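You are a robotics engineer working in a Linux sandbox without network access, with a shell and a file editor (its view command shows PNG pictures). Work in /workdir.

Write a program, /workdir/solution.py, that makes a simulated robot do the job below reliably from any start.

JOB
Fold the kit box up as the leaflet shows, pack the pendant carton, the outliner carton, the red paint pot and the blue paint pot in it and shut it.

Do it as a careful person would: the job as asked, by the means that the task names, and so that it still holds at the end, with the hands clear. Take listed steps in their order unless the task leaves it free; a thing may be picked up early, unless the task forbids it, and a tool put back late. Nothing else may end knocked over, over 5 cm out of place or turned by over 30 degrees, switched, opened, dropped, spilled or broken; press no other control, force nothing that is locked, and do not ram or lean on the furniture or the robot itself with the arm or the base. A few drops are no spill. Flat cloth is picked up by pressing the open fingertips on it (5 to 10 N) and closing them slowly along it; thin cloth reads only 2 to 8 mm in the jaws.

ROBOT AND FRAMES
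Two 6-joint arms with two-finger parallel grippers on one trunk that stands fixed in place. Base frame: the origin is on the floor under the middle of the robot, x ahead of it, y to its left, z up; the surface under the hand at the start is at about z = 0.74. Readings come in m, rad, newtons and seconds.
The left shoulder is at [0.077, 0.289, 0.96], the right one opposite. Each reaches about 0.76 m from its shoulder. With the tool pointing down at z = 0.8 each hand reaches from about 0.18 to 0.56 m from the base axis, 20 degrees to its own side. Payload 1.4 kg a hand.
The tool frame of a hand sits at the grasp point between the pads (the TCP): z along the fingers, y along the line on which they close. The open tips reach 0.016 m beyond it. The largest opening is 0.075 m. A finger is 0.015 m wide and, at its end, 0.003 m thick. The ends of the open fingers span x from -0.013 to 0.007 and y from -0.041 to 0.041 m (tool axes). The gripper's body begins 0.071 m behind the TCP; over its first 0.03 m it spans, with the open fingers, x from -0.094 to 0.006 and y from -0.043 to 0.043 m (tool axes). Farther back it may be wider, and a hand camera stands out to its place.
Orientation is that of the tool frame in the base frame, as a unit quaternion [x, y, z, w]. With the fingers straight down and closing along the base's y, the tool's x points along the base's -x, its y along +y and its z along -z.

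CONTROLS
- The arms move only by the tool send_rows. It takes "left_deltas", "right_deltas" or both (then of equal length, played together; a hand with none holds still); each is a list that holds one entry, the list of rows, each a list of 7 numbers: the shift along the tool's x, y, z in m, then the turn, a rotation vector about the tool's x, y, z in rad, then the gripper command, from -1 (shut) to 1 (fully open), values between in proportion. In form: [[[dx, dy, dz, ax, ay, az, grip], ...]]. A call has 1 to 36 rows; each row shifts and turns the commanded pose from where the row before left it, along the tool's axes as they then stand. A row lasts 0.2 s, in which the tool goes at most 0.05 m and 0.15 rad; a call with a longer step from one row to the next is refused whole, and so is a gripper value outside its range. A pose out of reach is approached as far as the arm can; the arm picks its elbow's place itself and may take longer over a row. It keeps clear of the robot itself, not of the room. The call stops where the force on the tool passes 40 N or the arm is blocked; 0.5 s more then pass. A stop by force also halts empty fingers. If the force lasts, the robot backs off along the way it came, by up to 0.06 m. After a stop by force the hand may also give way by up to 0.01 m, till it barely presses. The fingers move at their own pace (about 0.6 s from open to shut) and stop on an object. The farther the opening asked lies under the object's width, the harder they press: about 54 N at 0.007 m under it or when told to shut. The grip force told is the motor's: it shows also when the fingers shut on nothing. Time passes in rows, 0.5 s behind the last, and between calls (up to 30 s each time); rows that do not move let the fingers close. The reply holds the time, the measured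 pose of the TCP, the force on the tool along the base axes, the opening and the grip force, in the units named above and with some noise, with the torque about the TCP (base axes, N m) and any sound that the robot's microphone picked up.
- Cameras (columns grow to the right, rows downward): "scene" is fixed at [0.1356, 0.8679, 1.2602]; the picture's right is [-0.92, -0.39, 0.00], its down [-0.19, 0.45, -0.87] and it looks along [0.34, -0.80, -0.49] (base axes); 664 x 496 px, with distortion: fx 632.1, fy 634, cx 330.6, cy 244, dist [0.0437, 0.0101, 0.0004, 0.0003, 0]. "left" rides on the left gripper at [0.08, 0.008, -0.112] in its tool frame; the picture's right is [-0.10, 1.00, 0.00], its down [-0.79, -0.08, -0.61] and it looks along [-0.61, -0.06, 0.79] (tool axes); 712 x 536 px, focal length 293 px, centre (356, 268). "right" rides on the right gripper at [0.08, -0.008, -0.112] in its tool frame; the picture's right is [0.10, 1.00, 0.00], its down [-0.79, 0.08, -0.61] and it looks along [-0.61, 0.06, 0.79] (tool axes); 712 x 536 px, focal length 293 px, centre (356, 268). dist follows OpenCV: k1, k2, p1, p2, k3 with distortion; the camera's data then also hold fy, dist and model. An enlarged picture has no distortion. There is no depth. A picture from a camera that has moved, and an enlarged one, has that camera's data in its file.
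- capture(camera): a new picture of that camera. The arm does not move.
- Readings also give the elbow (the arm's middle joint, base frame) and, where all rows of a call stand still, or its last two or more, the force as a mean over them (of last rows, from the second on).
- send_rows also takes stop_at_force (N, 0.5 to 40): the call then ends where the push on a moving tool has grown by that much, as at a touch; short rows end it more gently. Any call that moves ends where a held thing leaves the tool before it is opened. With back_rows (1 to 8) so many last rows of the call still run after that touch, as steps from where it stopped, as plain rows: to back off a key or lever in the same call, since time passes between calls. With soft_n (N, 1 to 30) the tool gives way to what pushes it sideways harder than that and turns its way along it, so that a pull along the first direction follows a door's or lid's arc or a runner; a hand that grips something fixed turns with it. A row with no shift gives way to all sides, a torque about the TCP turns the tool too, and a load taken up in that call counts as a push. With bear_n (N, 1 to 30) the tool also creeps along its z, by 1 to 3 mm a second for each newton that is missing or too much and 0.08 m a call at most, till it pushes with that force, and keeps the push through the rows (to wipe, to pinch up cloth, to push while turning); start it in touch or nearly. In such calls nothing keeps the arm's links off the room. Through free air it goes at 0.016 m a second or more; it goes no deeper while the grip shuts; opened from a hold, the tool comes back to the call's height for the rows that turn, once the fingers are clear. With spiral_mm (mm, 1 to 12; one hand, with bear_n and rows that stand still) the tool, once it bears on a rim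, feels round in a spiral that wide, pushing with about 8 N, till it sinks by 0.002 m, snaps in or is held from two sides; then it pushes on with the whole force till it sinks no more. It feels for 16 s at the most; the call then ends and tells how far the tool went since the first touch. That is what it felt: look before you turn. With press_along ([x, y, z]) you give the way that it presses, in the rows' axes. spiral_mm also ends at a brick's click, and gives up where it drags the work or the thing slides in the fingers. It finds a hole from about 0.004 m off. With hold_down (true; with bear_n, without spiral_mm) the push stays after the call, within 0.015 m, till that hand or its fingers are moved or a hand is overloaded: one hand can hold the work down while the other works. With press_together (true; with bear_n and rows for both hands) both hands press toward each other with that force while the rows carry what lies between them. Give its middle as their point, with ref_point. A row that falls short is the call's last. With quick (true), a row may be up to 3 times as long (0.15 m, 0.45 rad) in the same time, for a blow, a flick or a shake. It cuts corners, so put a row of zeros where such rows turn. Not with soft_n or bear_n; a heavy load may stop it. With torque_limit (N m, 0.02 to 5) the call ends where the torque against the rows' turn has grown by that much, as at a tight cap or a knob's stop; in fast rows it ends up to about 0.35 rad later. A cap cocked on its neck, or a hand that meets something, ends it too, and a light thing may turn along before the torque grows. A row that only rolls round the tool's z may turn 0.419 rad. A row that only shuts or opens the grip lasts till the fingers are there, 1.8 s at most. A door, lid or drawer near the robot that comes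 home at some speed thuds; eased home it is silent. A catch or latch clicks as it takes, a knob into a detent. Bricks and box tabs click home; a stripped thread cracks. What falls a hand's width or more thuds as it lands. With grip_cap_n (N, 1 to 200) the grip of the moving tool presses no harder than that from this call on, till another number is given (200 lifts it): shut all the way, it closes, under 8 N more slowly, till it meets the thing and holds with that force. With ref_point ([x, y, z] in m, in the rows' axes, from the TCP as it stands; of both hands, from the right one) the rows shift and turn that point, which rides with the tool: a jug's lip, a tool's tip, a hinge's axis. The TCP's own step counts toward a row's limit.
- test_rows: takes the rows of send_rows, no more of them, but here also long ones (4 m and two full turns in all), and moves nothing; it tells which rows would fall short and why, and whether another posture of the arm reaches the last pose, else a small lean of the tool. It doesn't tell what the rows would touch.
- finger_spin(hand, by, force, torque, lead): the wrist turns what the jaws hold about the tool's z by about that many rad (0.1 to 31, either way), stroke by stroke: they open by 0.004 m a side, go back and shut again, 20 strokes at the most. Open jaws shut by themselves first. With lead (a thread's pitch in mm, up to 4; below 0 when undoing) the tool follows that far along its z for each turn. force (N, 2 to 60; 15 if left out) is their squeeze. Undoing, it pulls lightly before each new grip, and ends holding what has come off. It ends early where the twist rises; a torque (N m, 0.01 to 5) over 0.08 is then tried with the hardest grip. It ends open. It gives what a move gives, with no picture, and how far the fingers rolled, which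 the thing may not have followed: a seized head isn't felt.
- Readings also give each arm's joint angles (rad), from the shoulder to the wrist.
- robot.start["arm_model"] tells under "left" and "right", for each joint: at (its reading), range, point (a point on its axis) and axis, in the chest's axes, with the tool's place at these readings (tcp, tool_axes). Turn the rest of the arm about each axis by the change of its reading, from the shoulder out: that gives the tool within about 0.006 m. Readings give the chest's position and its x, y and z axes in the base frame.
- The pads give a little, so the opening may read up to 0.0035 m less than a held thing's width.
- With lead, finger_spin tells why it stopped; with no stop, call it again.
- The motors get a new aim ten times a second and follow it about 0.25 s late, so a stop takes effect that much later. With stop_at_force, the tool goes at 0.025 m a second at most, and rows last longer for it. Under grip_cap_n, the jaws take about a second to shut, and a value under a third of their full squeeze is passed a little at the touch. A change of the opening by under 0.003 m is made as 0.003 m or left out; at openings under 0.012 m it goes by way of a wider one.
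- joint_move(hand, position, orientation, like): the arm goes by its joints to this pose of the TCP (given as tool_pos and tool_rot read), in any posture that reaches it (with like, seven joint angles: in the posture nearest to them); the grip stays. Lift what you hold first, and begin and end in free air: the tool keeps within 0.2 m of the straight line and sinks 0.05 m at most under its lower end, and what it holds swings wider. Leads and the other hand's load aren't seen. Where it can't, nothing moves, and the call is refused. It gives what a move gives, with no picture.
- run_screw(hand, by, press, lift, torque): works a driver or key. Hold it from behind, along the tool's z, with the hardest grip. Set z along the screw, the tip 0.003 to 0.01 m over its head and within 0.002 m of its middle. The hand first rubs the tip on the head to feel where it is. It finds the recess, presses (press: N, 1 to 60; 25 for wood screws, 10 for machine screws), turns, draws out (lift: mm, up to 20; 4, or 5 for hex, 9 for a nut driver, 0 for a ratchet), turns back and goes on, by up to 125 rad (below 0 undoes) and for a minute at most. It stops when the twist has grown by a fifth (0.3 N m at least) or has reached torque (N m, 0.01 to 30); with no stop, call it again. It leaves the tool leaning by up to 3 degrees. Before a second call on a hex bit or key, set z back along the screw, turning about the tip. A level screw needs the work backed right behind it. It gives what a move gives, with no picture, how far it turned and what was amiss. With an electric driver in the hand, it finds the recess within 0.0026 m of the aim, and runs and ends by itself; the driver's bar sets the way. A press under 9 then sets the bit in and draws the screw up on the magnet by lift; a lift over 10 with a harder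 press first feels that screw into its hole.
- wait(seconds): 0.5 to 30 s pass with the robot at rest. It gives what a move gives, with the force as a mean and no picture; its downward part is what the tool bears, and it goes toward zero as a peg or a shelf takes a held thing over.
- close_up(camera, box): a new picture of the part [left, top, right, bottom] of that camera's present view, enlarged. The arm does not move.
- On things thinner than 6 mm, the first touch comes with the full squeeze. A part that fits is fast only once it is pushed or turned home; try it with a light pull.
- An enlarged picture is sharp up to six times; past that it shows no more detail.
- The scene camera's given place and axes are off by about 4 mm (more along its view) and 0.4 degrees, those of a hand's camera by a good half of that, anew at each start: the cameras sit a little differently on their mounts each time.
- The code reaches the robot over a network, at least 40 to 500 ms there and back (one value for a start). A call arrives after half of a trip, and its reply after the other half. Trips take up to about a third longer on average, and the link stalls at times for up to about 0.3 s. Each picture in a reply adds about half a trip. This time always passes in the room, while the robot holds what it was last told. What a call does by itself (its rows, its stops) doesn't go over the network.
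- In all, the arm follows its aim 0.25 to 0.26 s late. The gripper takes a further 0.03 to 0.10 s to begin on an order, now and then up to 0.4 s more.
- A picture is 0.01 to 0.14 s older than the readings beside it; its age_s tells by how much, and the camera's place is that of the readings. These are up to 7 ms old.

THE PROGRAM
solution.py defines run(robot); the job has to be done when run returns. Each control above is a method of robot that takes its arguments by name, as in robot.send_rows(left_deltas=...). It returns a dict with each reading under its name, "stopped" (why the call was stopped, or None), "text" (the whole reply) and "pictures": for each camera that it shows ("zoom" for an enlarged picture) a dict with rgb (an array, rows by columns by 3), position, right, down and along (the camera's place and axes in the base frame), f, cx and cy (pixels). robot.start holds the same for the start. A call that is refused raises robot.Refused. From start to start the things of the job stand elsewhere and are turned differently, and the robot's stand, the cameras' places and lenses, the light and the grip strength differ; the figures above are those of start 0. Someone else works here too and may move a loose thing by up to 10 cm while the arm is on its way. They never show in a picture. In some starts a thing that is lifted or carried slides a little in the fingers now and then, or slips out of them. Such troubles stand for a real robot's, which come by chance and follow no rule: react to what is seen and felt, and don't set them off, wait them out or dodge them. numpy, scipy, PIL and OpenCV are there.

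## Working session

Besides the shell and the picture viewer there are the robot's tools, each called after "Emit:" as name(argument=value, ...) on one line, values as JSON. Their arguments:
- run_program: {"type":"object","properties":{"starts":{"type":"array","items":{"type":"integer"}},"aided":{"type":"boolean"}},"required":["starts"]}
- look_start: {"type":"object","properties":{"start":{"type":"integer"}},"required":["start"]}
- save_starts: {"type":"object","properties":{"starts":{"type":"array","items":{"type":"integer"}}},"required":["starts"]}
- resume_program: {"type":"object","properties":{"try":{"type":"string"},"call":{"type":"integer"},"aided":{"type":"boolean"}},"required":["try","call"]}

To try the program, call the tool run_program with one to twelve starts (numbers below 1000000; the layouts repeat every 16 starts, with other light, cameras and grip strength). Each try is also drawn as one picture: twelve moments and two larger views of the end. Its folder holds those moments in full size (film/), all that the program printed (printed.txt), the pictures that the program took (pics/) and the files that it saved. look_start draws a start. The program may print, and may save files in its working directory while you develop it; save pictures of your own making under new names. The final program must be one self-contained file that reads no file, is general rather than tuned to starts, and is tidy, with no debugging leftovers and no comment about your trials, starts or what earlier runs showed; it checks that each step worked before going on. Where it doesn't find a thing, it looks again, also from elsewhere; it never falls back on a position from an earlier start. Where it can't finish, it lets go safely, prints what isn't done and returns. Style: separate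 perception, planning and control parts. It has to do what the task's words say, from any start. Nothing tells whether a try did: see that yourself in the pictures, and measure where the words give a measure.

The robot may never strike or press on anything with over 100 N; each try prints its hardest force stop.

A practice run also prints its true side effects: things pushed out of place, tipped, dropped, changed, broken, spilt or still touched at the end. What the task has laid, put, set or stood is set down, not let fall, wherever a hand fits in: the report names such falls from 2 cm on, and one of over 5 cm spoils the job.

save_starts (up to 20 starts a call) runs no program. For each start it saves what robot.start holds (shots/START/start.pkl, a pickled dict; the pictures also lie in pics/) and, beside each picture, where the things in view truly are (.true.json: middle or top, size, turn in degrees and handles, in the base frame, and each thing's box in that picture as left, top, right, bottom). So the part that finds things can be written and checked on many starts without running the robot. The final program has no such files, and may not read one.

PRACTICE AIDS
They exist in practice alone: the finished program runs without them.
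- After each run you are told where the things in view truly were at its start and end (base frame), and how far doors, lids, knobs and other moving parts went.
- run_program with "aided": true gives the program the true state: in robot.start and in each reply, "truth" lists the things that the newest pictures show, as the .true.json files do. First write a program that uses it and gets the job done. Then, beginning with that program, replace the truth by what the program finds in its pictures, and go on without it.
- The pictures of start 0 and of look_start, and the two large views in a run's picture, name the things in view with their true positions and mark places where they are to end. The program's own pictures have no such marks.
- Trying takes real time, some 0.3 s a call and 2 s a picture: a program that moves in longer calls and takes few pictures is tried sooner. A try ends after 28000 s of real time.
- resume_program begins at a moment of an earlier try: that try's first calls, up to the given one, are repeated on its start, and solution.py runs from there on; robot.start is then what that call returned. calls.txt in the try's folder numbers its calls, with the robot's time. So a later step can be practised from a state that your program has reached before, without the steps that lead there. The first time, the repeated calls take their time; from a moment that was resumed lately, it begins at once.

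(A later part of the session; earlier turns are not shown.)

```bash
cd /workdir; wc -l src/*.py dev/aid.py; cat mk.sh; ls runs | tail -8; grep -v "^    \[" runs/054_start9/log.txt | cut -c1-170
```

```text
    93 src/a_geometry.py
   364 src/b_models.py
   523 src/c_perception.py
   694 src/d_planning.py
   656 src/e_control.py
   214 src/f_job.py
   137 dev/aid.py
  2681 total
#!/bin/bash
# mk.sh 'python overrides' [run task] : build a dev solution.py; with run+task, embed that state for resume_program
cd /workdir; cat src/[a-f]_*.py dev/aid.py > solution.py
python3 - "$2" "$3" >> solution.py <<'E'
import sys,pickle,base64,glob
if sys.argv[1]:
    d=glob.glob(f'/workdir/runs/{sys.argv[1]}*')[0];D=pickle.load(open(d+'/data.pkl','rb'));k=[k for k in D['marks'] if sys.argv[2] in k][0];S={**D['marks'][k],'start':D['start']}
    print("STATE=__import__('pickle').loads(__import__('base64').b64decode(%r))"%base64.b64encode(pickle.dumps(S)))
    print('resume',d.split('/')[-1],k,'call',S['n'],file=sys.stderr)
E
echo "$1" >> solution.py; python3 -c "import ast;ast.parse(open('solution.py').read())"
052_start2
052_start9
053_start0
054_start1
054_start12
054_start2
054_start4
054_start9
table [ 235 -475] 0 pen[ 515 -123] out[ 458 -249] red[ 482 -339] blu[ 305 -222]
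== lifting the side+ (call 32, t 62, real 38)
  lever left [56 50] -1 12 36 0.93
    -0/-0 i14: 74/0/26 74/0/21 63/9/21 60/8/21
    13/19 i15: 73/0/22 62/10/20 58/8/20 51/8/19
    29/31 i21: 73/0/21 60/9/20 54/6/20 40/0/20
  box [350  34] 2 [ 2 -1] s+=55/54 | - 100 96 97 96 97 97 97 80[1] 83 86 86 92 94
== folding the side+ (call 86, t 206, real 119)
  lever left [50 25] -1 10 36 1.10
    55/54 i27: 69/0/21 56/0/21 46/0/22 39/0/22 30/0/21 23/0/23 16/7/21
  box [349  34] 2 [2 0] s+=82/81 | 82[0] 92 91
== lifting the side- (call 107, t 260, real 151)
  slide left 0.90 [81  0 32] by [ 21 -14]
  box [373  40] -12 [ 1 -2]  | 92[1] 99 94
  lever right [-56  25] -1 -12 30 0.80
STOP 131 stopped in row 4 (right hand): the force on the tool passed its limit at 40 N (the reading
Trying again: the right arm did not get through: stopped in row 4 (right hand): the force on the tool passed its limit at 40 N (the readings are from after the stop); the
    withdraw     0/0 i14: 75/0/20 75/0/22 75/0/24
  box [373  40] -11 [ 0 -2] s-=-0/0 | 99[1] 97 98
  lever right [-56  25] -1 -12 30 0.80
STOP 153 stopped in row 3 (right hand): the force on the tool passed its limit at 40 N (the reading
Trying again: the right arm did not get through: stopped in row 3 (right hand): the force on the tool passed its limit at 40 N (the readings are from after the stop); the
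    withdraw     -0/0 i14: 75/0/22 75/0/21 75/0/20 75/0/21
  box [373  40] -11 [ 0 -2] s-=-0/0 | 98[1] 97 97
  lever right [-56  25] -1 -12 30 0.80
STOP 175 stopped in row 2 (right hand): the force on the tool passed its limit at 40 N (the reading
Trying again: the right arm did not get through: stopped in row 2 (right hand): the force on the tool passed its limit at 40 N (the readings are from after the stop); the
    withdraw     -0/0 i14: 75/0/22 75/0/19 75/0/20 75/0/24
  box [373  39] -11 [ 0 -3] s-=-0/0 | 98[0] 97 96
  lever right [-56  25] -1 -12 30 0.80
    -0/0 i14: 75/0/21 75/0/20 75/0/21 75/0/23 66/12/25 50/0/26
  box [372  40] -11 [ 0 -2] s-=1/2 | 98[1] 99 99 96
  lever right [-56  25] -1 -12 30 0.74
    1/2 i14: 74/0/21 74/0/18 74/0/21 67/9/25 63/7/26
    21/21 i18: 74/0/17 67/12/25 63/8/26 58/5/26
    34/34 i23: 74/0/17 59/5/26 45/0/24 30/0/25
  box [372  40] -11 [ 0 -2] s-=62/62 | 99[0] 98 99 98 99 99
== folding the side- (call 263, t 602, real 343)
  lever right [-50 -25] -1 -10 36 1.00
    62/62 i27: 62/0/25 49/0/25 42/0/25 35/0/25 28/0/26 23/0/27 16/6/25
  box [374  40] -12 [ 2 -2] s-=84/83 | 99[0] 86 96
== lifting the inner (call 286, t 661, real 374)
  slide left 1.00 [-80   0  32] by [ -3 -16]
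  box [378  39] 1 [ 0 -3]  | 96[1] 97 93
  lever right [ -12 -130] 1 12 36 1.00
    0/-0 i4: 63/0/22 63/0/21 63/0/18 63/0/20 54/11/25 53/14/26
    12/11 i18: 75/0/20 64/9/25 62/6/25 58/7/26
    31/28 i18: 71/0/20 48/7/25 44/5/25 41/8/27
  box [379  41] 1 [ 2 -4] inner=38/39 | 95[0] 96 92 94 97 97
== folding the back ear+ (call 352, t 823, real 454)
  push left 0.66 (90 10,-0) (75 -0,-0) hold [   0 -108] (-30 -0,-0)
  box [376  43] 0 [-1 -1] be+=93/91 | 99[1] 97[2] 97 95
== folding the back ear- (call 382, t 894, real 496)
  push left 0.62 (75 -20,-0) (60 -0,-0) hold [  0 -40] (30 -0,-18)
  box [376  41] 1 [ 0 -2] be+=96/91 be-=95/94 | 97[1] 96[1] 96 89
== folding the front ear+ (call 412, t 965, real 538)
  push right 0.63 (0 -0,-10) (-60 -0,-0) hold [  0 108] (30 -0,-0)
  box [377  39] 1 [ 1 -4] fe+=86/86 | 88[1] 97[1] 92 93
== folding the front ear- (call 448, t 1052, real 583)
  push right 0.25 (-60 -0,-0) (-60 -0,-0) hold [ 0 40] (-60 18,18)
  box [378  41] 0 [ 1 -2] fe-=96/95 | 98[1] 98[3] 94 96
== raising the front wall (call 481, t 1154, real 652)
  push right 0.53 (-9 -35,-24) (3 -35,6) hold [ 0 25] (-90 17,34)
  box [377  41] 1 [ 0 -2] front=39/(-0) inner=44/43 | 87[1] 99[1] 95 99
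== latching the front wall (call 510, t 1215, real 689)
  slide left 1.00 [-80   0  32] by [-3 66]
  box [377 123] 13 [ 1 -2]  | 94[0] 92 97
  push right 0.94 (9 -17,-23) (9 -17,-23) hold [  0 108] (30 -0,-0)
    cap 8 w16.0 S5 pin [-41 -76  28] [ 3  3 -6] oth [ -3.5 108.2   3.7] -26 [  0   1 -23] [ -2   0 -25] lag 45 box [-1  2] front=90 top=42 inner=122 s-=87
  box [377 126] 13 [1 1] front=52/52 top=1/21 inner=44/72 | 96[1] 95[1] 89 86
  push right 0.94 (9 -17,-23) (9 -17,-23) hold [  0 108] (30 -0,-0)
    cap 8 w3.1 S6 pin [-45 -80  19] [ 5  4 -3] oth [ -4.  105.    3.4] -26 [  0   1 -23] [ -4   0 -24] lag 43 box [-1 -1] front=26 top=34 inner=138 s-=83
    press (80 10,5)
    cap 8 w2.7 S12 pin [-44 -80  19] [ 6  5 -4] oth [ 44.5 -75.2  53.7] -22 [  0   1 -21] [ -2   1 -18] lag 74 box [0 0] front=26 top=34 inner=138 s+=92 s-=84
    cap 8 w2.7 S12 pin [-44 -80  19] [ 5  5 -4] oth [ 43.1 -74.   52.2] -28 [  0   2 -27] [ -1   0 -25] lag 93 box [0 0] front=26 top=34 inner=138 s+=92 s-=84
    cap 30 w2.4 S28 pin [-44 -80  19] [ 4  2 -4] oth [ 43.3 -73.7  52. ] -28 [  0   2 -27] [ -2   1 -24] lag 93 box [0 0] front=26 top=34 inner=138 s+=92 s-=84
    cap 6 w3.0 S7 pin [-44 -79  18] [ 4  2 -3] oth [ 43.7 -73.4  52.2] -28 [  0   2 -27] [ -2   0 -25] lag 93 box [0 0] front=26 top=34 inner=138 s+=92 s-=84
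    cap 30 w2.4 S30 pin [-43 -80  19] [ 4  3 -4] oth [ 43.  -73.9  51.7] -32 [  0   2 -31] [  1  -1 -28] lag 108 box [0 0] front=26 top=34 inner=138 s+=92 s-=84
    cap 6 w3.0 S8 pin [-44 -79  19] [ 3  3 -4] oth [ 43.4 -73.6  52. ] -32 [  0   2 -31] [  1  -2 -27] lag 108 box [0 0] front=26 top=33 inner=139 s+=92 s-=84
  box [373  92] 19 [ 1 -2] front=28/30 top=33/21 inner=74/84 | 91[3] 92[3] 52 97 98
  push right 0.94 (15 -14,-25) (16 -16,-21) hold [  0 108] (30 -0,-0)
    cap 8 w50.6 S8 pin [-40 -63  50] [  8   4 -17] oth [ -2.1 107.7   3.3] -26 [  0   0 -23] [ -2   0 -24] lag 44 box [0 2] front=82 top=13 inner=97 s-=87
  box [374  90] 19 [ 2 -4] front=43/44 top=35/17 inner=67/84 | 95[1] 96[0] 98 85
  push right 0.94 (15 -14,-25) (16 -15,-22) hold [  0 108] (90 -0,-0)
    cap 8 w48.7 S11 pin [-41 -60  47] [  8   5 -16] oth [ -3.2 109.7   3.1] -26 [  0   1 -22] [ -3  -1 -25] lag 64 box [0 5] front=86 top=4 inner=105 s-=87
  box [373  92] 19 [ 1 -2] front=49/49 top=23/9 inner=69/84 | 85[1] 95[3] 98 91
  push right 0.94 (15 -14,-25) (16 -15,-25) hold [  0 108] (60 -0,-0)
    cap 8 w44.2 S6 pin [-41 -62  43] [  7   3 -14] oth [ -4.5 109.    3.7] -26 [  0   1 -22] [ -3  -1 -24] lag 53 box [0 2] front=88 top=6 inner=111 s-=85
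  box [374  93] 19 [ 2 -1] front=51/52 top=16/9 inner=76/84 | 92[1] 97[1] 94 96
  push right 0.94 (16 -14,-25) (16 -14,-25) hold [  0 108] (60 -0,-0)
    cap 8 w41.9 S5 pin [-40 -63  39] [  5   2 -13] oth [ -0.8 105.7   4.7] -26 [  0   0 -24] [ -1  -1 -23] lag 49 box [-1  2] front=89 top=7 inner=114 s-=84
  box [373  93] 20 [ 1 -1] front=51/52 top=15/8 inner=76/84 | 94[2] 96[1] 91 95
  push right 0.94 (16 -14,-25) (16 -14,-25) hold [  0 108] (30 -0,-0)
    cap 8 w11.1 S6 pin [-44 -78  19] [ 3  1 -3] oth [ -1.2 104.1   4. ] -26 [  0   0 -24] [  1  -1 -22] lag 39 box [0 2] front=90 top=54 inner=121 s-=88
    press (80 10,5)
    cap 8 w9.0 S7 pin [-45 -77  18] [ 1  1 -2] oth [ 57.5 -76.6  60.6] -22 [  0   0 -25] [  3  -3 -23] lag 96 box [0 4] front=90 top=62 inner=118 s+=88 s-=88
SOUND 845 click, click
    cap 8 w9.3 S8 pin [-44 -77  18] [ 3  1 -3] oth [ 56.3 -74.9  57.2] -28 [  0   0 -30] [ -1   0 -28] lag 115 box [0 4] front=90 top=80 inner=100 s+=89 s-=89
  box [375  93] 19 [ 2 -3] front=89/90 | 96[1] 98[1] 86 99 90
== lifting the wing+ (call 856, t 1752, real 1018)
  lever left [ 45 215] -1 12 36 0.98
    -0/0 i20: 74/0/29 74/0/23 48/0/22 30/0/18
  box [377  95] 19 [ 1 -1] w+=0/0 | 97[4] 97 91 93
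  lever left [ 45 215] -1 12 36 0.92
    0/0 i20: 74/0/30 74/0/22 45/0/22 27/0/18
    14/0 i23: 74/0/18 53/0/23 42/0/23 29/0/26
  box [382  95] 19 [ 1 -2] w+=-0/0 | 96[2] 98 98 92 85
  lever left [ 45 215] -1 12 36 0.87
    -0/0 i20: 74/0/29 74/0/23 44/0/21 26/0/19
    8/0 i22: 74/0/20 64/12/21 60/8/22 55/6/22
    27/28 i27: 74/0/20 57/9/21 46/5/17 31/0/23
  box [378  90] 18 [ 1 -1] w+=57/(56) | 96[3] 98 97 97 96 98
== folding the wing+ (call 970, t 2049, real 1154)
  lever left [ 38 215] -1 20 42 1.08
    57/56 i34: 69/0/21 55/0/21 46/0/21 36/0/21 27/1/20 17/0/25 10/20/25
  box [379  89] 18 [ 2 -1] w+=96/95 | 97[2] 98 92
== lifting the wing- (call 993, t 2102, real 1185)
  slide left 1.00 [77 45 32] by [ 11 -96]
  box [383  11] 0 [ 2 -2]  | 93[0] 92 95
  lever left [-45 230] 1 0 36 1.20
STOP 1015 stopped in row 4 (left hand): the force on the tool passed its limit at 40 N (the readings
Trying again: the left arm did not get through: stopped in row 4 (left hand): the force on the tool passed its limit at 40 N (the readings are from after the stop); the c
    withdraw     -0/0 i20: 74/0/22 74/0/21 74/0/22
  box [382  13] 0 [ 2 -2] w-=-1/0 | 97[2] 96 97
  lever left [-45 230] 1 0 36 1.20
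    -1/0 i20: 75/0/23 74/0/26 74/0/26 63/12/25 57/9/26
    24/24 i26: 74/0/18 61/9/27 56/5/26 48/7/24
  box [381  13] -1 [ 1 -2] be+=96/90 w-=47/47 | 95[2] 97 94 95 95
== folding the wing- (call 1060, t 2264, real 1270)
  lever left [-38 230] 1 0 36 1.20
    47/47 i34: 75/0/25 62/0/23 52/0/25 42/1/22 31/0/26 20/0/26 11/10/25
  box [381  12] -1 [ 1 -3] be-=98/93 w-=98/98 | 95[2] 98 95
== lifting the flap (call 1081, t 2318, real 1299)
  lever left [-15 263] -1 -12 36 0.85
    0/0 i20: 75/0/25 75/0/24 75/0/26 75/0/25 75/0/21 75/0/19 75/0/21 62/8/20 57/8/24
    24/22 i28: 75/1/17 61/8/22 56/5/21 47/7/20
  box [381  12] 0 [ 1 -1] flap=44/42 be-=99/92 | 96[2] 97 96 92 84
== folding the flap (call 1123, t 2423, real 1353)
  lever left [  0 258] -1 -20 36 1.07
    43/42 i30: 70/0/17 59/1/21 52/0/22 48/0/23 41/0/23 33/0/24 29/0/24
  box [380  11] 0 [ 0 -3] flap=70/69 be-=100/92 | 92[1] 93 94
== raising the lid (call 1144, t 2474, real 1379)
  push left 0.86 (3 -20,19) (-4 -20,-19) hold [-25 -10] (0 -0,-0)
  box [381  10] -1 [ 1 -4] back=26/28 lid=2/-0 be-=98/92 | 95[1] 81[1] 96 93
  push left 0.86 (3 -20,21) (-4 -20,-19) hold [-25 -10] (0 -0,-0)
  box [381  10] 0 [ 1 -4] back=19/20 lid=-0/-2 | 94[2] 87[4] 94 94
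  push left 0.86 (3 -20,20) (-4 -20,-19) hold [-25 -10] (-30 -0,-0)
  box [381  11] -1 [ 1 -3] back=18/(20) lid=-0/(3) | 88[2] 96[1] 95 92
  push left 0.86 (3 -20,20) (-4 -20,-19) hold [-25 -10] (0 -0,-0)
  box [381  11] -1 [ 1 -3] back=19/20 lid=-0/-2 | 94[2] 98[1] 95 93
  push left 0.86 (3 -20,20) (-4 -20,-19) hold [-25 -10] (0 -0,-0)
  box [381  10] -1 [ 1 -4] back=25/27 lid=2/-1 | 97[2] 98[1] 92 93
  push left 0.86 (3 -20,21) (-4 -20,-19) hold [-25 -10] (-30 -0,-0)
  box [381  11] -1 [ 1 -3] back=19/(20) lid=-0/(3) | 84[2] 89[3] 94 94
  push left 0.86 (3 -20,20) (-4 -20,-19) hold [-25 -10] (-30 -0,-0)
  box [381  11] 0 [ 1 -3] back=19/(20) lid=-0/(3) | 90[1] 97[1] 92 92
TROUBLE raising the lid did not work
end call 1428 t 2959
```

```bash
cd /workdir; cat src/a_geometry.py src/b_models.py
```

```text
"""Fold a mailer box from its flat blank, pack four things in it and shut it.

Lengths are in millimetres, forces in newtons, joint angles in radians, all other angles in degrees.
The parts: geometry, models (box, arm), perception, planning, control, and the job itself.
"""
import itertools
import re
from contextlib import suppress
from dataclasses import dataclass, field, replace
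from functools import cached_property, partial

import cv2
import numpy as np
from scipy.spatial.transform import Rotation

# ======================================================================================
# Geometry
# ======================================================================================

X, Y, Z = np.eye(3)
DOWN = np.diag([-1.0, 1.0, -1.0])  # fingers down, closing along y


class Trouble(Exception):
    """A step of the job could not be done."""


def vec(*values):
    return np.array(values, float)


def unit(v):
    return v / np.linalg.norm(v, axis=-1, keepdims=True)


def sind(degrees):
    return np.sin(np.radians(degrees))


def cosd(degrees):
    return np.cos(np.radians(degrees))


def wrapped(degrees):
    return (degrees + 180) % 360 - 180


def exp_rot(v):
    """Rotation matrices of rotation vectors, for any leading shape."""
    v = np.asarray(v, float)
    return Rotation.from_rotvec(v.reshape(-1, 3)).as_matrix().reshape(v.shape + (3,))


def log_rot(R):
    return Rotation.from_matrix(R.reshape(-1, 3, 3)).as_rotvec().reshape(R.shape[:-1])


def turn(axis, degrees):
    return exp_rot(np.radians(np.asarray(degrees, float))[..., None] * axis)


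def apply(R, v):
    return np.einsum("...ij,...j->...i", R, v)


def transposed(R):
    return np.swapaxes(R, -1, -2)


def tool_turn(yaw, lean_x=0.0, lean_y=0.0):
    """The tool pointing down, turned by yaw, its upper end leaning toward +x and +y."""
    return exp_rot(np.radians([-lean_y, lean_x, 0.0])) @ turn(Z, yaw) @ DOWN


def inside_polygon(polygon, points):
    a = np.asarray(polygon, float)
    b = np.roll(a, -1, 0)
    x, y = points[:, :1], points[:, 1:2]
    with np.errstate(divide="ignore", invalid="ignore"):
        crossing = (b[:, 0] - a[:, 0]) * (y - a[:, 1]) / (b[:, 1] - a[:, 1]) + a[:, 0]
    return (((a[:, 1] > y) != (b[:, 1] > y)) & (x < crossing)).sum(1) % 2 == 1


def block_points(xs, ys, zs):
    return np.array(list(itertools.product(xs, ys, zs)), float)


def block_distance(points, low, high):
    """Signed distance of points from an axis-aligned block."""
    out = np.maximum(low - points, points - high)
    return np.linalg.norm(np.maximum(out, 0), axis=-1) + np.minimum(out.max(-1), 0)


# ======================================================================================
# Model of the box
# ======================================================================================
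# Box frame: origin on the table under the middle of the base, y toward the lid, z up.

CARD = 3.0  # thickness
TABLE = 740.0  # the arms' errors are reckoned so that the table is at this height


@dataclass
class Panel:
    parent: str
    pivot: tuple  # a point of its crease, in the flat blank
    axis: tuple  # direction of its crease
    outline: list


def mirrored(outline):
    return [(-x, y) for x, y in outline[::-1]]


def make_panels():
    def whole(half):
        return half + mirrored(half)

    panels = {
        "base": Panel("", (0, 0), (1, 0), whole([(76.5, -81.5), (76.5, 81.5)])),
        "front": Panel("base", (0, -81.5), (-1, 0), whole([(77.5, -134.5), (77.5, -81.5)])),
        "top": Panel("front", (0, -134.5), (-1, 0), whole([(73.5, -141.3), (73.5, -134.5)])),
        "inner": Panel("top", (0, -141.3), (-1, 0),
                       whole([(24, -191), (25.5, -194), (58, -194), (59.5, -191), (70.5, -191), (73.5, -141.3)])),
        "back": Panel("base", (0, 81.5), (1, 0), whole([(76.5, 81.5), (76.5, 134.5)])),
        "lid": Panel("back", (0, 134.5), (1, 0), whole([(72.3, 134.5), (72.3, 288)])),
        "flap": Panel("lid", (0, 288), (1, 0), whole([(67, 288), (56, 331)])),
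    }
    side = [(76.5, -78.2), (129.5, -78.2), (129.5, 78.2), (76.5, 78.2)]
    ear = [(79.7, 78.2), (127.7, 78.2), (127.7, 119), (118, 137), (79.7, 137)]
    wing = [(72, 138.5), (81, 140), (90, 146), (99, 156), (108, 170), (117, 189), (117, 262), (72, 279)]
    for sign, mark, placed in ((1, "+", list), (-1, "-", mirrored)):
        panels["side" + mark] = Panel("base", (76.5 * sign, 0), (0, -sign), placed(side))
        panels["back ear" + mark] = Panel("side" + mark, (0, 78.2), (1, 0), placed(ear))
        panels["front ear" + mark] = Panel("side" + mark, (0, -78.2), (-1, 0),
                                           placed([(x, -y) for x, y in ear[::-1]]))
        panels["wing" + mark] = Panel("lid", (72 * sign, 0), (0, -sign), placed(wing))
    return panels


PANELS = make_panels()
CREASES = list(PANELS)[1:]
GRID = block_points(np.arange(-128, 130, 8), np.arange(-190, 332, 8), (0,))
FACES = {name: GRID[inside_polygon(panel.outline, GRID)] for name, panel in PANELS.items()}
PIVOTS, AXES = (np.array([vec(*getattr(PANELS[name], key), 0) for name in CREASES]) for key in ("pivot", "axis"))


def family(name):
    """A panel and all that hang on it."""
    return [name] + [n for child, panel in PANELS.items() if panel.parent == name for n in family(child)]


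ROLLED = {"front": 90, "top": 56, "inner": 120, "side+": 89, "side-": 89, "front ear+": 90, "front ear-": 90}
LATCHED = ROLLED | {"top": 79, "inner": 101}


def rest_angle(folded_to):
    """The angle that a crease springs back to after it was held for a while."""
    return 0.6 * folded_to


@dataclass
class Box:
    R: np.ndarray
    origin: np.ndarray
    angles: dict = field(default_factory=lambda: dict.fromkeys(PANELS, 0.0))

    def at(self, x, y, z):
        return self.origin + self.R @ vec(x, y, z)

    def local(self, points):
        return (points - self.origin) @ self.R

    def folded(self, angles):
        return replace(self, angles={**self.angles, **angles})

    @property
    def yaw(self):
        return np.degrees(np.arctan2(self.R[1, 0], self.R[0, 0]))

    @property
    def latched(self):
        return self.angles["front"] > 80 and self.angles["top"] > 70

    def moved(self, x, y, yaw):
        return replace(self, R=turn(Z, yaw), origin=vec(x, y, self.origin[2]))

    def toward(self, other, share, turn_share=None):
        """The box on its way to the place of another."""
        x, y, _ = self.origin + share * (other.origin - self.origin)
        return self.moved(x, y, self.yaw + (share if turn_share is None else turn_share) * wrapped(other.yaw - self.yaw))

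    def apart(self, other):
        """About how far its parts are from those of another."""
        return np.linalg.norm(other.origin - self.origin) + 2.5 * abs(wrapped(other.yaw - self.yaw))

    def frames(self):
        """For each panel, the map (R, t) from the flat blank's mid-plane to the room."""
        frames = {"base": (self.R, self.at(0, 0, CARD / 2))}
        for name, fold, pivot in zip(CREASES, turn(AXES, [self.angles[name] for name in CREASES]), PIVOTS):
            R, t = frames[PANELS[name].parent]
            frames[name] = (R @ fold, R @ (pivot - fold @ pivot) + t)
        return frames

    def middle(self, name):
        R, t = self.frames()[name]
        return R @ vec(*np.mean(PANELS[name].outline, 0), 0) + t

    def cloud(self):
        """Points all over the card."""
        return np.vstack([FACES[name] @ R.T + t for name, (R, t) in self.frames().items()])

    def hinges(self):
        """A point of each crease, and the direction of each."""
        R, t = (np.array(each)[1:] for each in zip(*self.frames().values()))
        return apply(R, PIVOTS) + t, apply(R, AXES)

    def crease(self, name):
        """A point of a panel's crease, its direction, the way out of the parent, the parent's normal."""
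        panel = PANELS[name]
        R, t = self.frames()[panel.parent]
        axis, normal = R @ vec(*panel.axis, 0), R[:, 2]
        return R @ vec(*panel.pivot, 0) + t, axis, np.cross(normal, axis), normal

    def distance(self, points, ignore=()):
        """Distance of points from the panels that are off the table."""
        nearest = np.full(points.shape[:-1], 999.0)
        for name, (R, t) in self.frames().items():
            outline = np.array(PANELS[name].outline, float)
            if name not in ignore and self.local(outline @ R[:, :2].T + t)[:, 2].max() > 2 * CARD:
                low, high = vec(*outline.min(0), -CARD / 2), vec(*outline.max(0), CARD / 2)
                nearest = np.minimum(nearest, block_distance((points - t) @ R, low, high))
        return nearest


# ======================================================================================
# Models of the other things
# ======================================================================================

@dataclass
class Placed:
    """Something that stands on a level surface."""
    origin: np.ndarray = None
    yaw: float = 0.0

    def at(self, x, y, z):
        return self.origin + turn(Z, self.yaw) @ vec(x, y, z)

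    def local(self, points):
        return (points - self.origin) @ turn(Z, self.yaw)


class Table(Placed):
    """Its near right corner; x runs along the wall, y along the near edge."""

    def support(self, points):
        """How far points are from the edges; negative beyond them."""
        return self.local(points)[..., :2].min(-1)

    def wall_distance(self, points):
        return self.local(points)[..., 1]


class Leaflet(Placed):
    """The middle of its bottom edge; it leans back toward its x."""
    WIDTH, DEPTH, HEIGHT = 420.0, 180.0, 265.0

    def distance(self, points):
        x, y, z = np.moveaxis(self.local(points), -1, 0)
        before = (self.DEPTH * z - self.HEIGHT * x) / np.hypot(self.DEPTH, self.HEIGHT)
        return np.hypot(np.maximum(np.maximum(before, z - self.HEIGHT), 0), np.maximum(np.abs(y) - self.WIDTH / 2 - 15, 0))


@dataclass
class Item(Placed):
    """A thing to pack: a carton with a white label, or a pot with a coloured lid."""
    name: str = ""
    size: tuple = ()
    colour: str = None  # of the lid, or of the stripe beside the label
    label: float = 0.0  # its width; a pot has none

    def corners(self):
        length, width, height = self.size
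        return np.array([self.at(*corner) for corner in block_points((-length / 2, length / 2), (-width / 2, width / 2), (0, height))])

    def distance(self, points):
        local, (length, width, height) = self.local(points), self.size
        if not self.label:
            local = np.stack([np.linalg.norm(local[..., :2], axis=-1), 0 * local[..., 1], local[..., 2]], -1)
        return block_distance(local, vec(-length / 2, -width / 2, 0), vec(length / 2, width / 2, height))


ITEMS = [Item(name="pendant carton", size=(52, 52, 20), colour="green", label=39),
         Item(name="outliner carton", size=(85, 28, 20), label=21),
         Item(name="red paint pot", size=(39, 39, 24), colour="red"),
         Item(name="blue paint pot", size=(39, 39, 24), colour="blue")]


# ======================================================================================
# Model of an arm
# ======================================================================================

HANDS = ("left", "right")
MOVING_JOINTS = [0, 1, 3, 4, 5, 6]  # the third of the seven readings never changes
STIFFNESS = vec(80, 80, 80, 10, 10, 10) * 1e3  # N mm / rad
DEAD_BAND = vec(0.007, 0.018, 0.013, 0.012, 0.011, 0.013)  # lag that the joints' friction causes
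GIVE = vec(0.8, 0.8, 0.9, 7, 7, 5) * 1e-6  # rad / N mm that the motors do not read
MAX_OPENING = 75.0
TIP = vec(0, 0, 15.5)  # end of the shut fingers in the tool frame


def fingertip(side, opening, edge=0.0):
    """End of the pad of one finger (side +1 or -1) in the tool frame."""
    return TIP + vec(edge, side * opening / 2, 0)


def hand_spheres(opening):
    """Spheres (x, y, z, radius) in the tool frame that stand for the hand, the fingers' ends first."""
    spheres = []
    for height, thickness, back, count in ((1, 3, -6, 2), (12, 4.5, -17, 3), (25, 6, -30, 4), (42, 12, -50, 5),
                                           (58, 19, -70, 5), (70, 23, -85, 5)):
        radius = thickness / 2
        for x, side in itertools.product(np.linspace(6 - radius, back, count), (1, -1)):
            spheres.append((x, side * (opening / 2 + radius), TIP[2] - height, radius))
    spheres += [(x, y, -84, 20) for x in (-78, -44, -10) for y in (-26, 0, 26)]
    spheres += [(x, side * (opening / 2 + 10), -86, 16) for x in (-80, -8) for side in (1, -1)]
    spheres += [(-44, 0, z, 34) for z in (-115, -145, -178)] + [(-82, 0, -108, 20)]
    spheres += [(x, 0, -120, 12) for x in (10, 32, 54)] + [(86, 0, -114, 25)]
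    return np.array(spheres)


FINGER_ENDS = 10  # so many of the first spheres may touch the work


class Arm:
    """Kinematics in closed form, with this arm's own errors as far as they have been measured."""

    MOUNT, SHOULDER, UPPER, FOREARM, WRIST = vec(60, -300, 960), 20.0, 264.0, vec(-60, 245), 74.0
    TOOL = vec(44, 0, 166.3)
    ZERO_TURN = np.array([[1.0, 0, 0], [0, 0, 1], [0, -1, 0]])
    # The errors: lasting and posture-bound offsets of the joints, shift and droop of the mount,
    # shift and turn of the camera on the hand.
    LASTING, LOCAL, SHIFT, DROOP, LENS, LENS_TURN = (slice(a, b) for a, b in zip((0, 6, 12, 15, 16, 19), (6, 12, 15, 16, 19, 22)))
    ERROR_SPREAD = np.r_[np.radians([0.6, 0.8, 0.8, 2.5, 2.5, 2.5] + [0.22] * 6), [25] * 3, 0.012, [2.5] * 3, [0.005] * 3]

    def __init__(self, name, start):
        self.name = name
        self.mirror = vec(1, -1 if name == "left" else 1, 1)
        model = start["arm_model"][name]
        self.limits = np.array(model["range"])[MOVING_JOINTS].T
        self.limits[0, 2] = 0.45  # keeps the elbow bent
        self.start_joints = np.array(model["at"])[MOVING_JOINTS]
        self.errors = np.zeros(len(self.ERROR_SPREAD))
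        p, R = self.pose(self.start_joints)
        picture = start["pictures"][name]
        self.lens = R.T @ (np.array(picture["position"]) * 1e3 - p)
        self.lens_turn = R.T @ camera_axes(picture)
        self.focal, self.centre = picture["f"], vec(picture["cx"], picture["cy"])

    def chain(self, q):
        """Axes of the joints, a point on each, and the tool's pose, as the motors read them."""
        q = np.asarray(q, float)
        R = exp_rot(q[..., :1] * Z)
        at = self.MOUNT + 0 * q[..., :3]
        axes, points = [R[..., 2]], [at]
        links = (self.SHOULDER * X, self.UPPER * Z, self.FOREARM[0] * X + self.FOREARM[1] * Z, self.WRIST * Z, 0 * X)
        for joint, (axis, link) in enumerate(zip((Y, Y, Y, X, Y), links), 1):
            at = at + R @ link
            axes.append(R @ axis)
            points.append(at)
            R = R @ exp_rot(q[..., joint, None] * axis)
        R = R @ self.ZERO_TURN
        m = self.mirror
        return (np.stack(axes, -2) * m * m[1], np.stack(points, -2) * m, (at + R @ self.TOOL) * m,
                R * np.outer(m, m))

    def pose(self, q):
        return self.chain(q)[2:]

    def joints(self, p, R):
        """Joint readings for a pose of the tool; nan where it is too far."""
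        R = R * np.outer(self.mirror, self.mirror)
        wrist = p * self.mirror - R @ self.TOOL - self.MOUNT
        q1 = np.arctan2(wrist[..., 1], wrist[..., 0])
        Q = exp_rot(-q1[..., None] * Z) @ R @ self.ZERO_TURN.T
        q5 = np.arccos(np.clip(Q[..., 1, 1], -1, 1))
        q6 = np.arctan2(Q[..., 1, 0], -Q[..., 1, 2])
        pitch = np.arctan2(Q[..., 0, 1], Q[..., 2, 1]) % (2 * np.pi)
        out = np.hypot(wrist[..., 0], wrist[..., 1]) - self.SHOULDER - self.WRIST * np.sin(pitch)
        up = wrist[..., 2] - self.WRIST * np.cos(pitch)
        forearm = np.linalg.norm(self.FOREARM)
        with np.errstate(invalid="ignore"):
            bend = np.arccos((out ** 2 + up ** 2 - self.UPPER ** 2 - forearm ** 2) / (2 * self.UPPER * forearm))
        q2 = np.arctan2(out, up) - np.arctan2(forearm * np.sin(bend), self.UPPER + forearm * np.cos(bend))
        q3 = bend - np.arctan2(*self.FOREARM)
        return np.stack([q1, q2, q3, pitch - q2 - q3, q5, q6], -1)

    def torques(self, q, force, point):
        """Joint torques with which a point of the tool exerts a force."""
        axes, points, p, R = self.chain(q)
        arms = (p + apply(R, point))[..., None, :] - points
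        return (axes * np.cross(arms, np.asarray(force)[..., None, :])).sum(-1)

    def dead_band(self, q):
        """The lag from friction, which grows with the load on shoulder and elbow."""
        points = self.chain(q)[1]
        stretch = np.clip((np.linalg.norm((points[4] - points[0])[:2]) - 350) / 130, -1, 1)
        return DEAD_BAND * (1 + stretch * vec(0, 0.45, 0.3, 0, 0, 0))

    def misreading(self, q, errors):
        return errors[..., self.LASTING] + errors[..., self.LOCAL] + GIVE * self.torques(q, -14.0 * Z, vec(-44, 0, -100))

    def mounting(self, errors):
        """The turn and the shift that take the arm from where it is told to stand to where it stands."""
        droop, mount = exp_rot(errors[..., self.DROOP] * Y), self.MOUNT * self.mirror
        return droop, mount - droop @ mount + errors[..., self.SHIFT]

    def true_pose(self, q, errors=None):
        errors = self.errors if errors is None else errors
        (p, R), (droop, shift) = self.pose(q + self.misreading(q, errors)), self.mounting(errors)
        return apply(droop, p) + shift, droop @ R

    def true_joints(self, p, R):
        """Joint readings at which the tool truly has this pose."""
        droop, shift = self.mounting(self.errors)
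        true = self.joints((p - shift) @ droop, droop.T @ R)
        return true - self.misreading(np.nan_to_num(true) - self.errors[self.LASTING], self.errors)

    def lens_pose(self, errors):
        """The camera in the tool frame."""
        return self.lens + errors[..., self.LENS], exp_rot(errors[..., self.LENS_TURN]) @ self.lens_turn

    def camera_pose(self, q, errors=None):
        errors = self.errors if errors is None else errors
        (p, R), (lens, lens_turn) = self.true_pose(q, errors), self.lens_pose(errors)
        return p + apply(R, lens), R @ lens_turn

    def margin(self, q):
        """Distance from the nearest joint limit; negative beyond it."""
        return np.nan_to_num(np.minimum(q - self.limits[0], self.limits[1] - q), nan=-9.0).min(-1)

    def spheres(self, q, opening):
        """Middles and radii of the spheres that stand for hand and arm."""
        axes, points, p, R = self.chain(np.nan_to_num(q) + self.errors[self.LASTING])
        hand = hand_spheres(opening)
        middles = [p[..., None, :] + hand[:, :3] @ transposed(R)]
        elbow, wrist = points[..., 2:3, :], points[..., 3:4, :]
        middles.append(points[..., 4:5, :] - 62 * self.mirror[1] * axes[..., 4:5, :])
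        middles.append(wrist + (elbow - wrist) * np.linspace(0, 1, 5)[:, None])
        droop, shift = self.mounting(self.errors)
        return np.concatenate(middles, -2) @ droop.T + shift, np.r_[hand[:, 3], 42, 42, 40, 40, 40, 44]


def camera_axes(picture):
    return Rotation.from_matrix(np.array([picture["right"], picture["down"], picture["along"]]).T).as_matrix()
```

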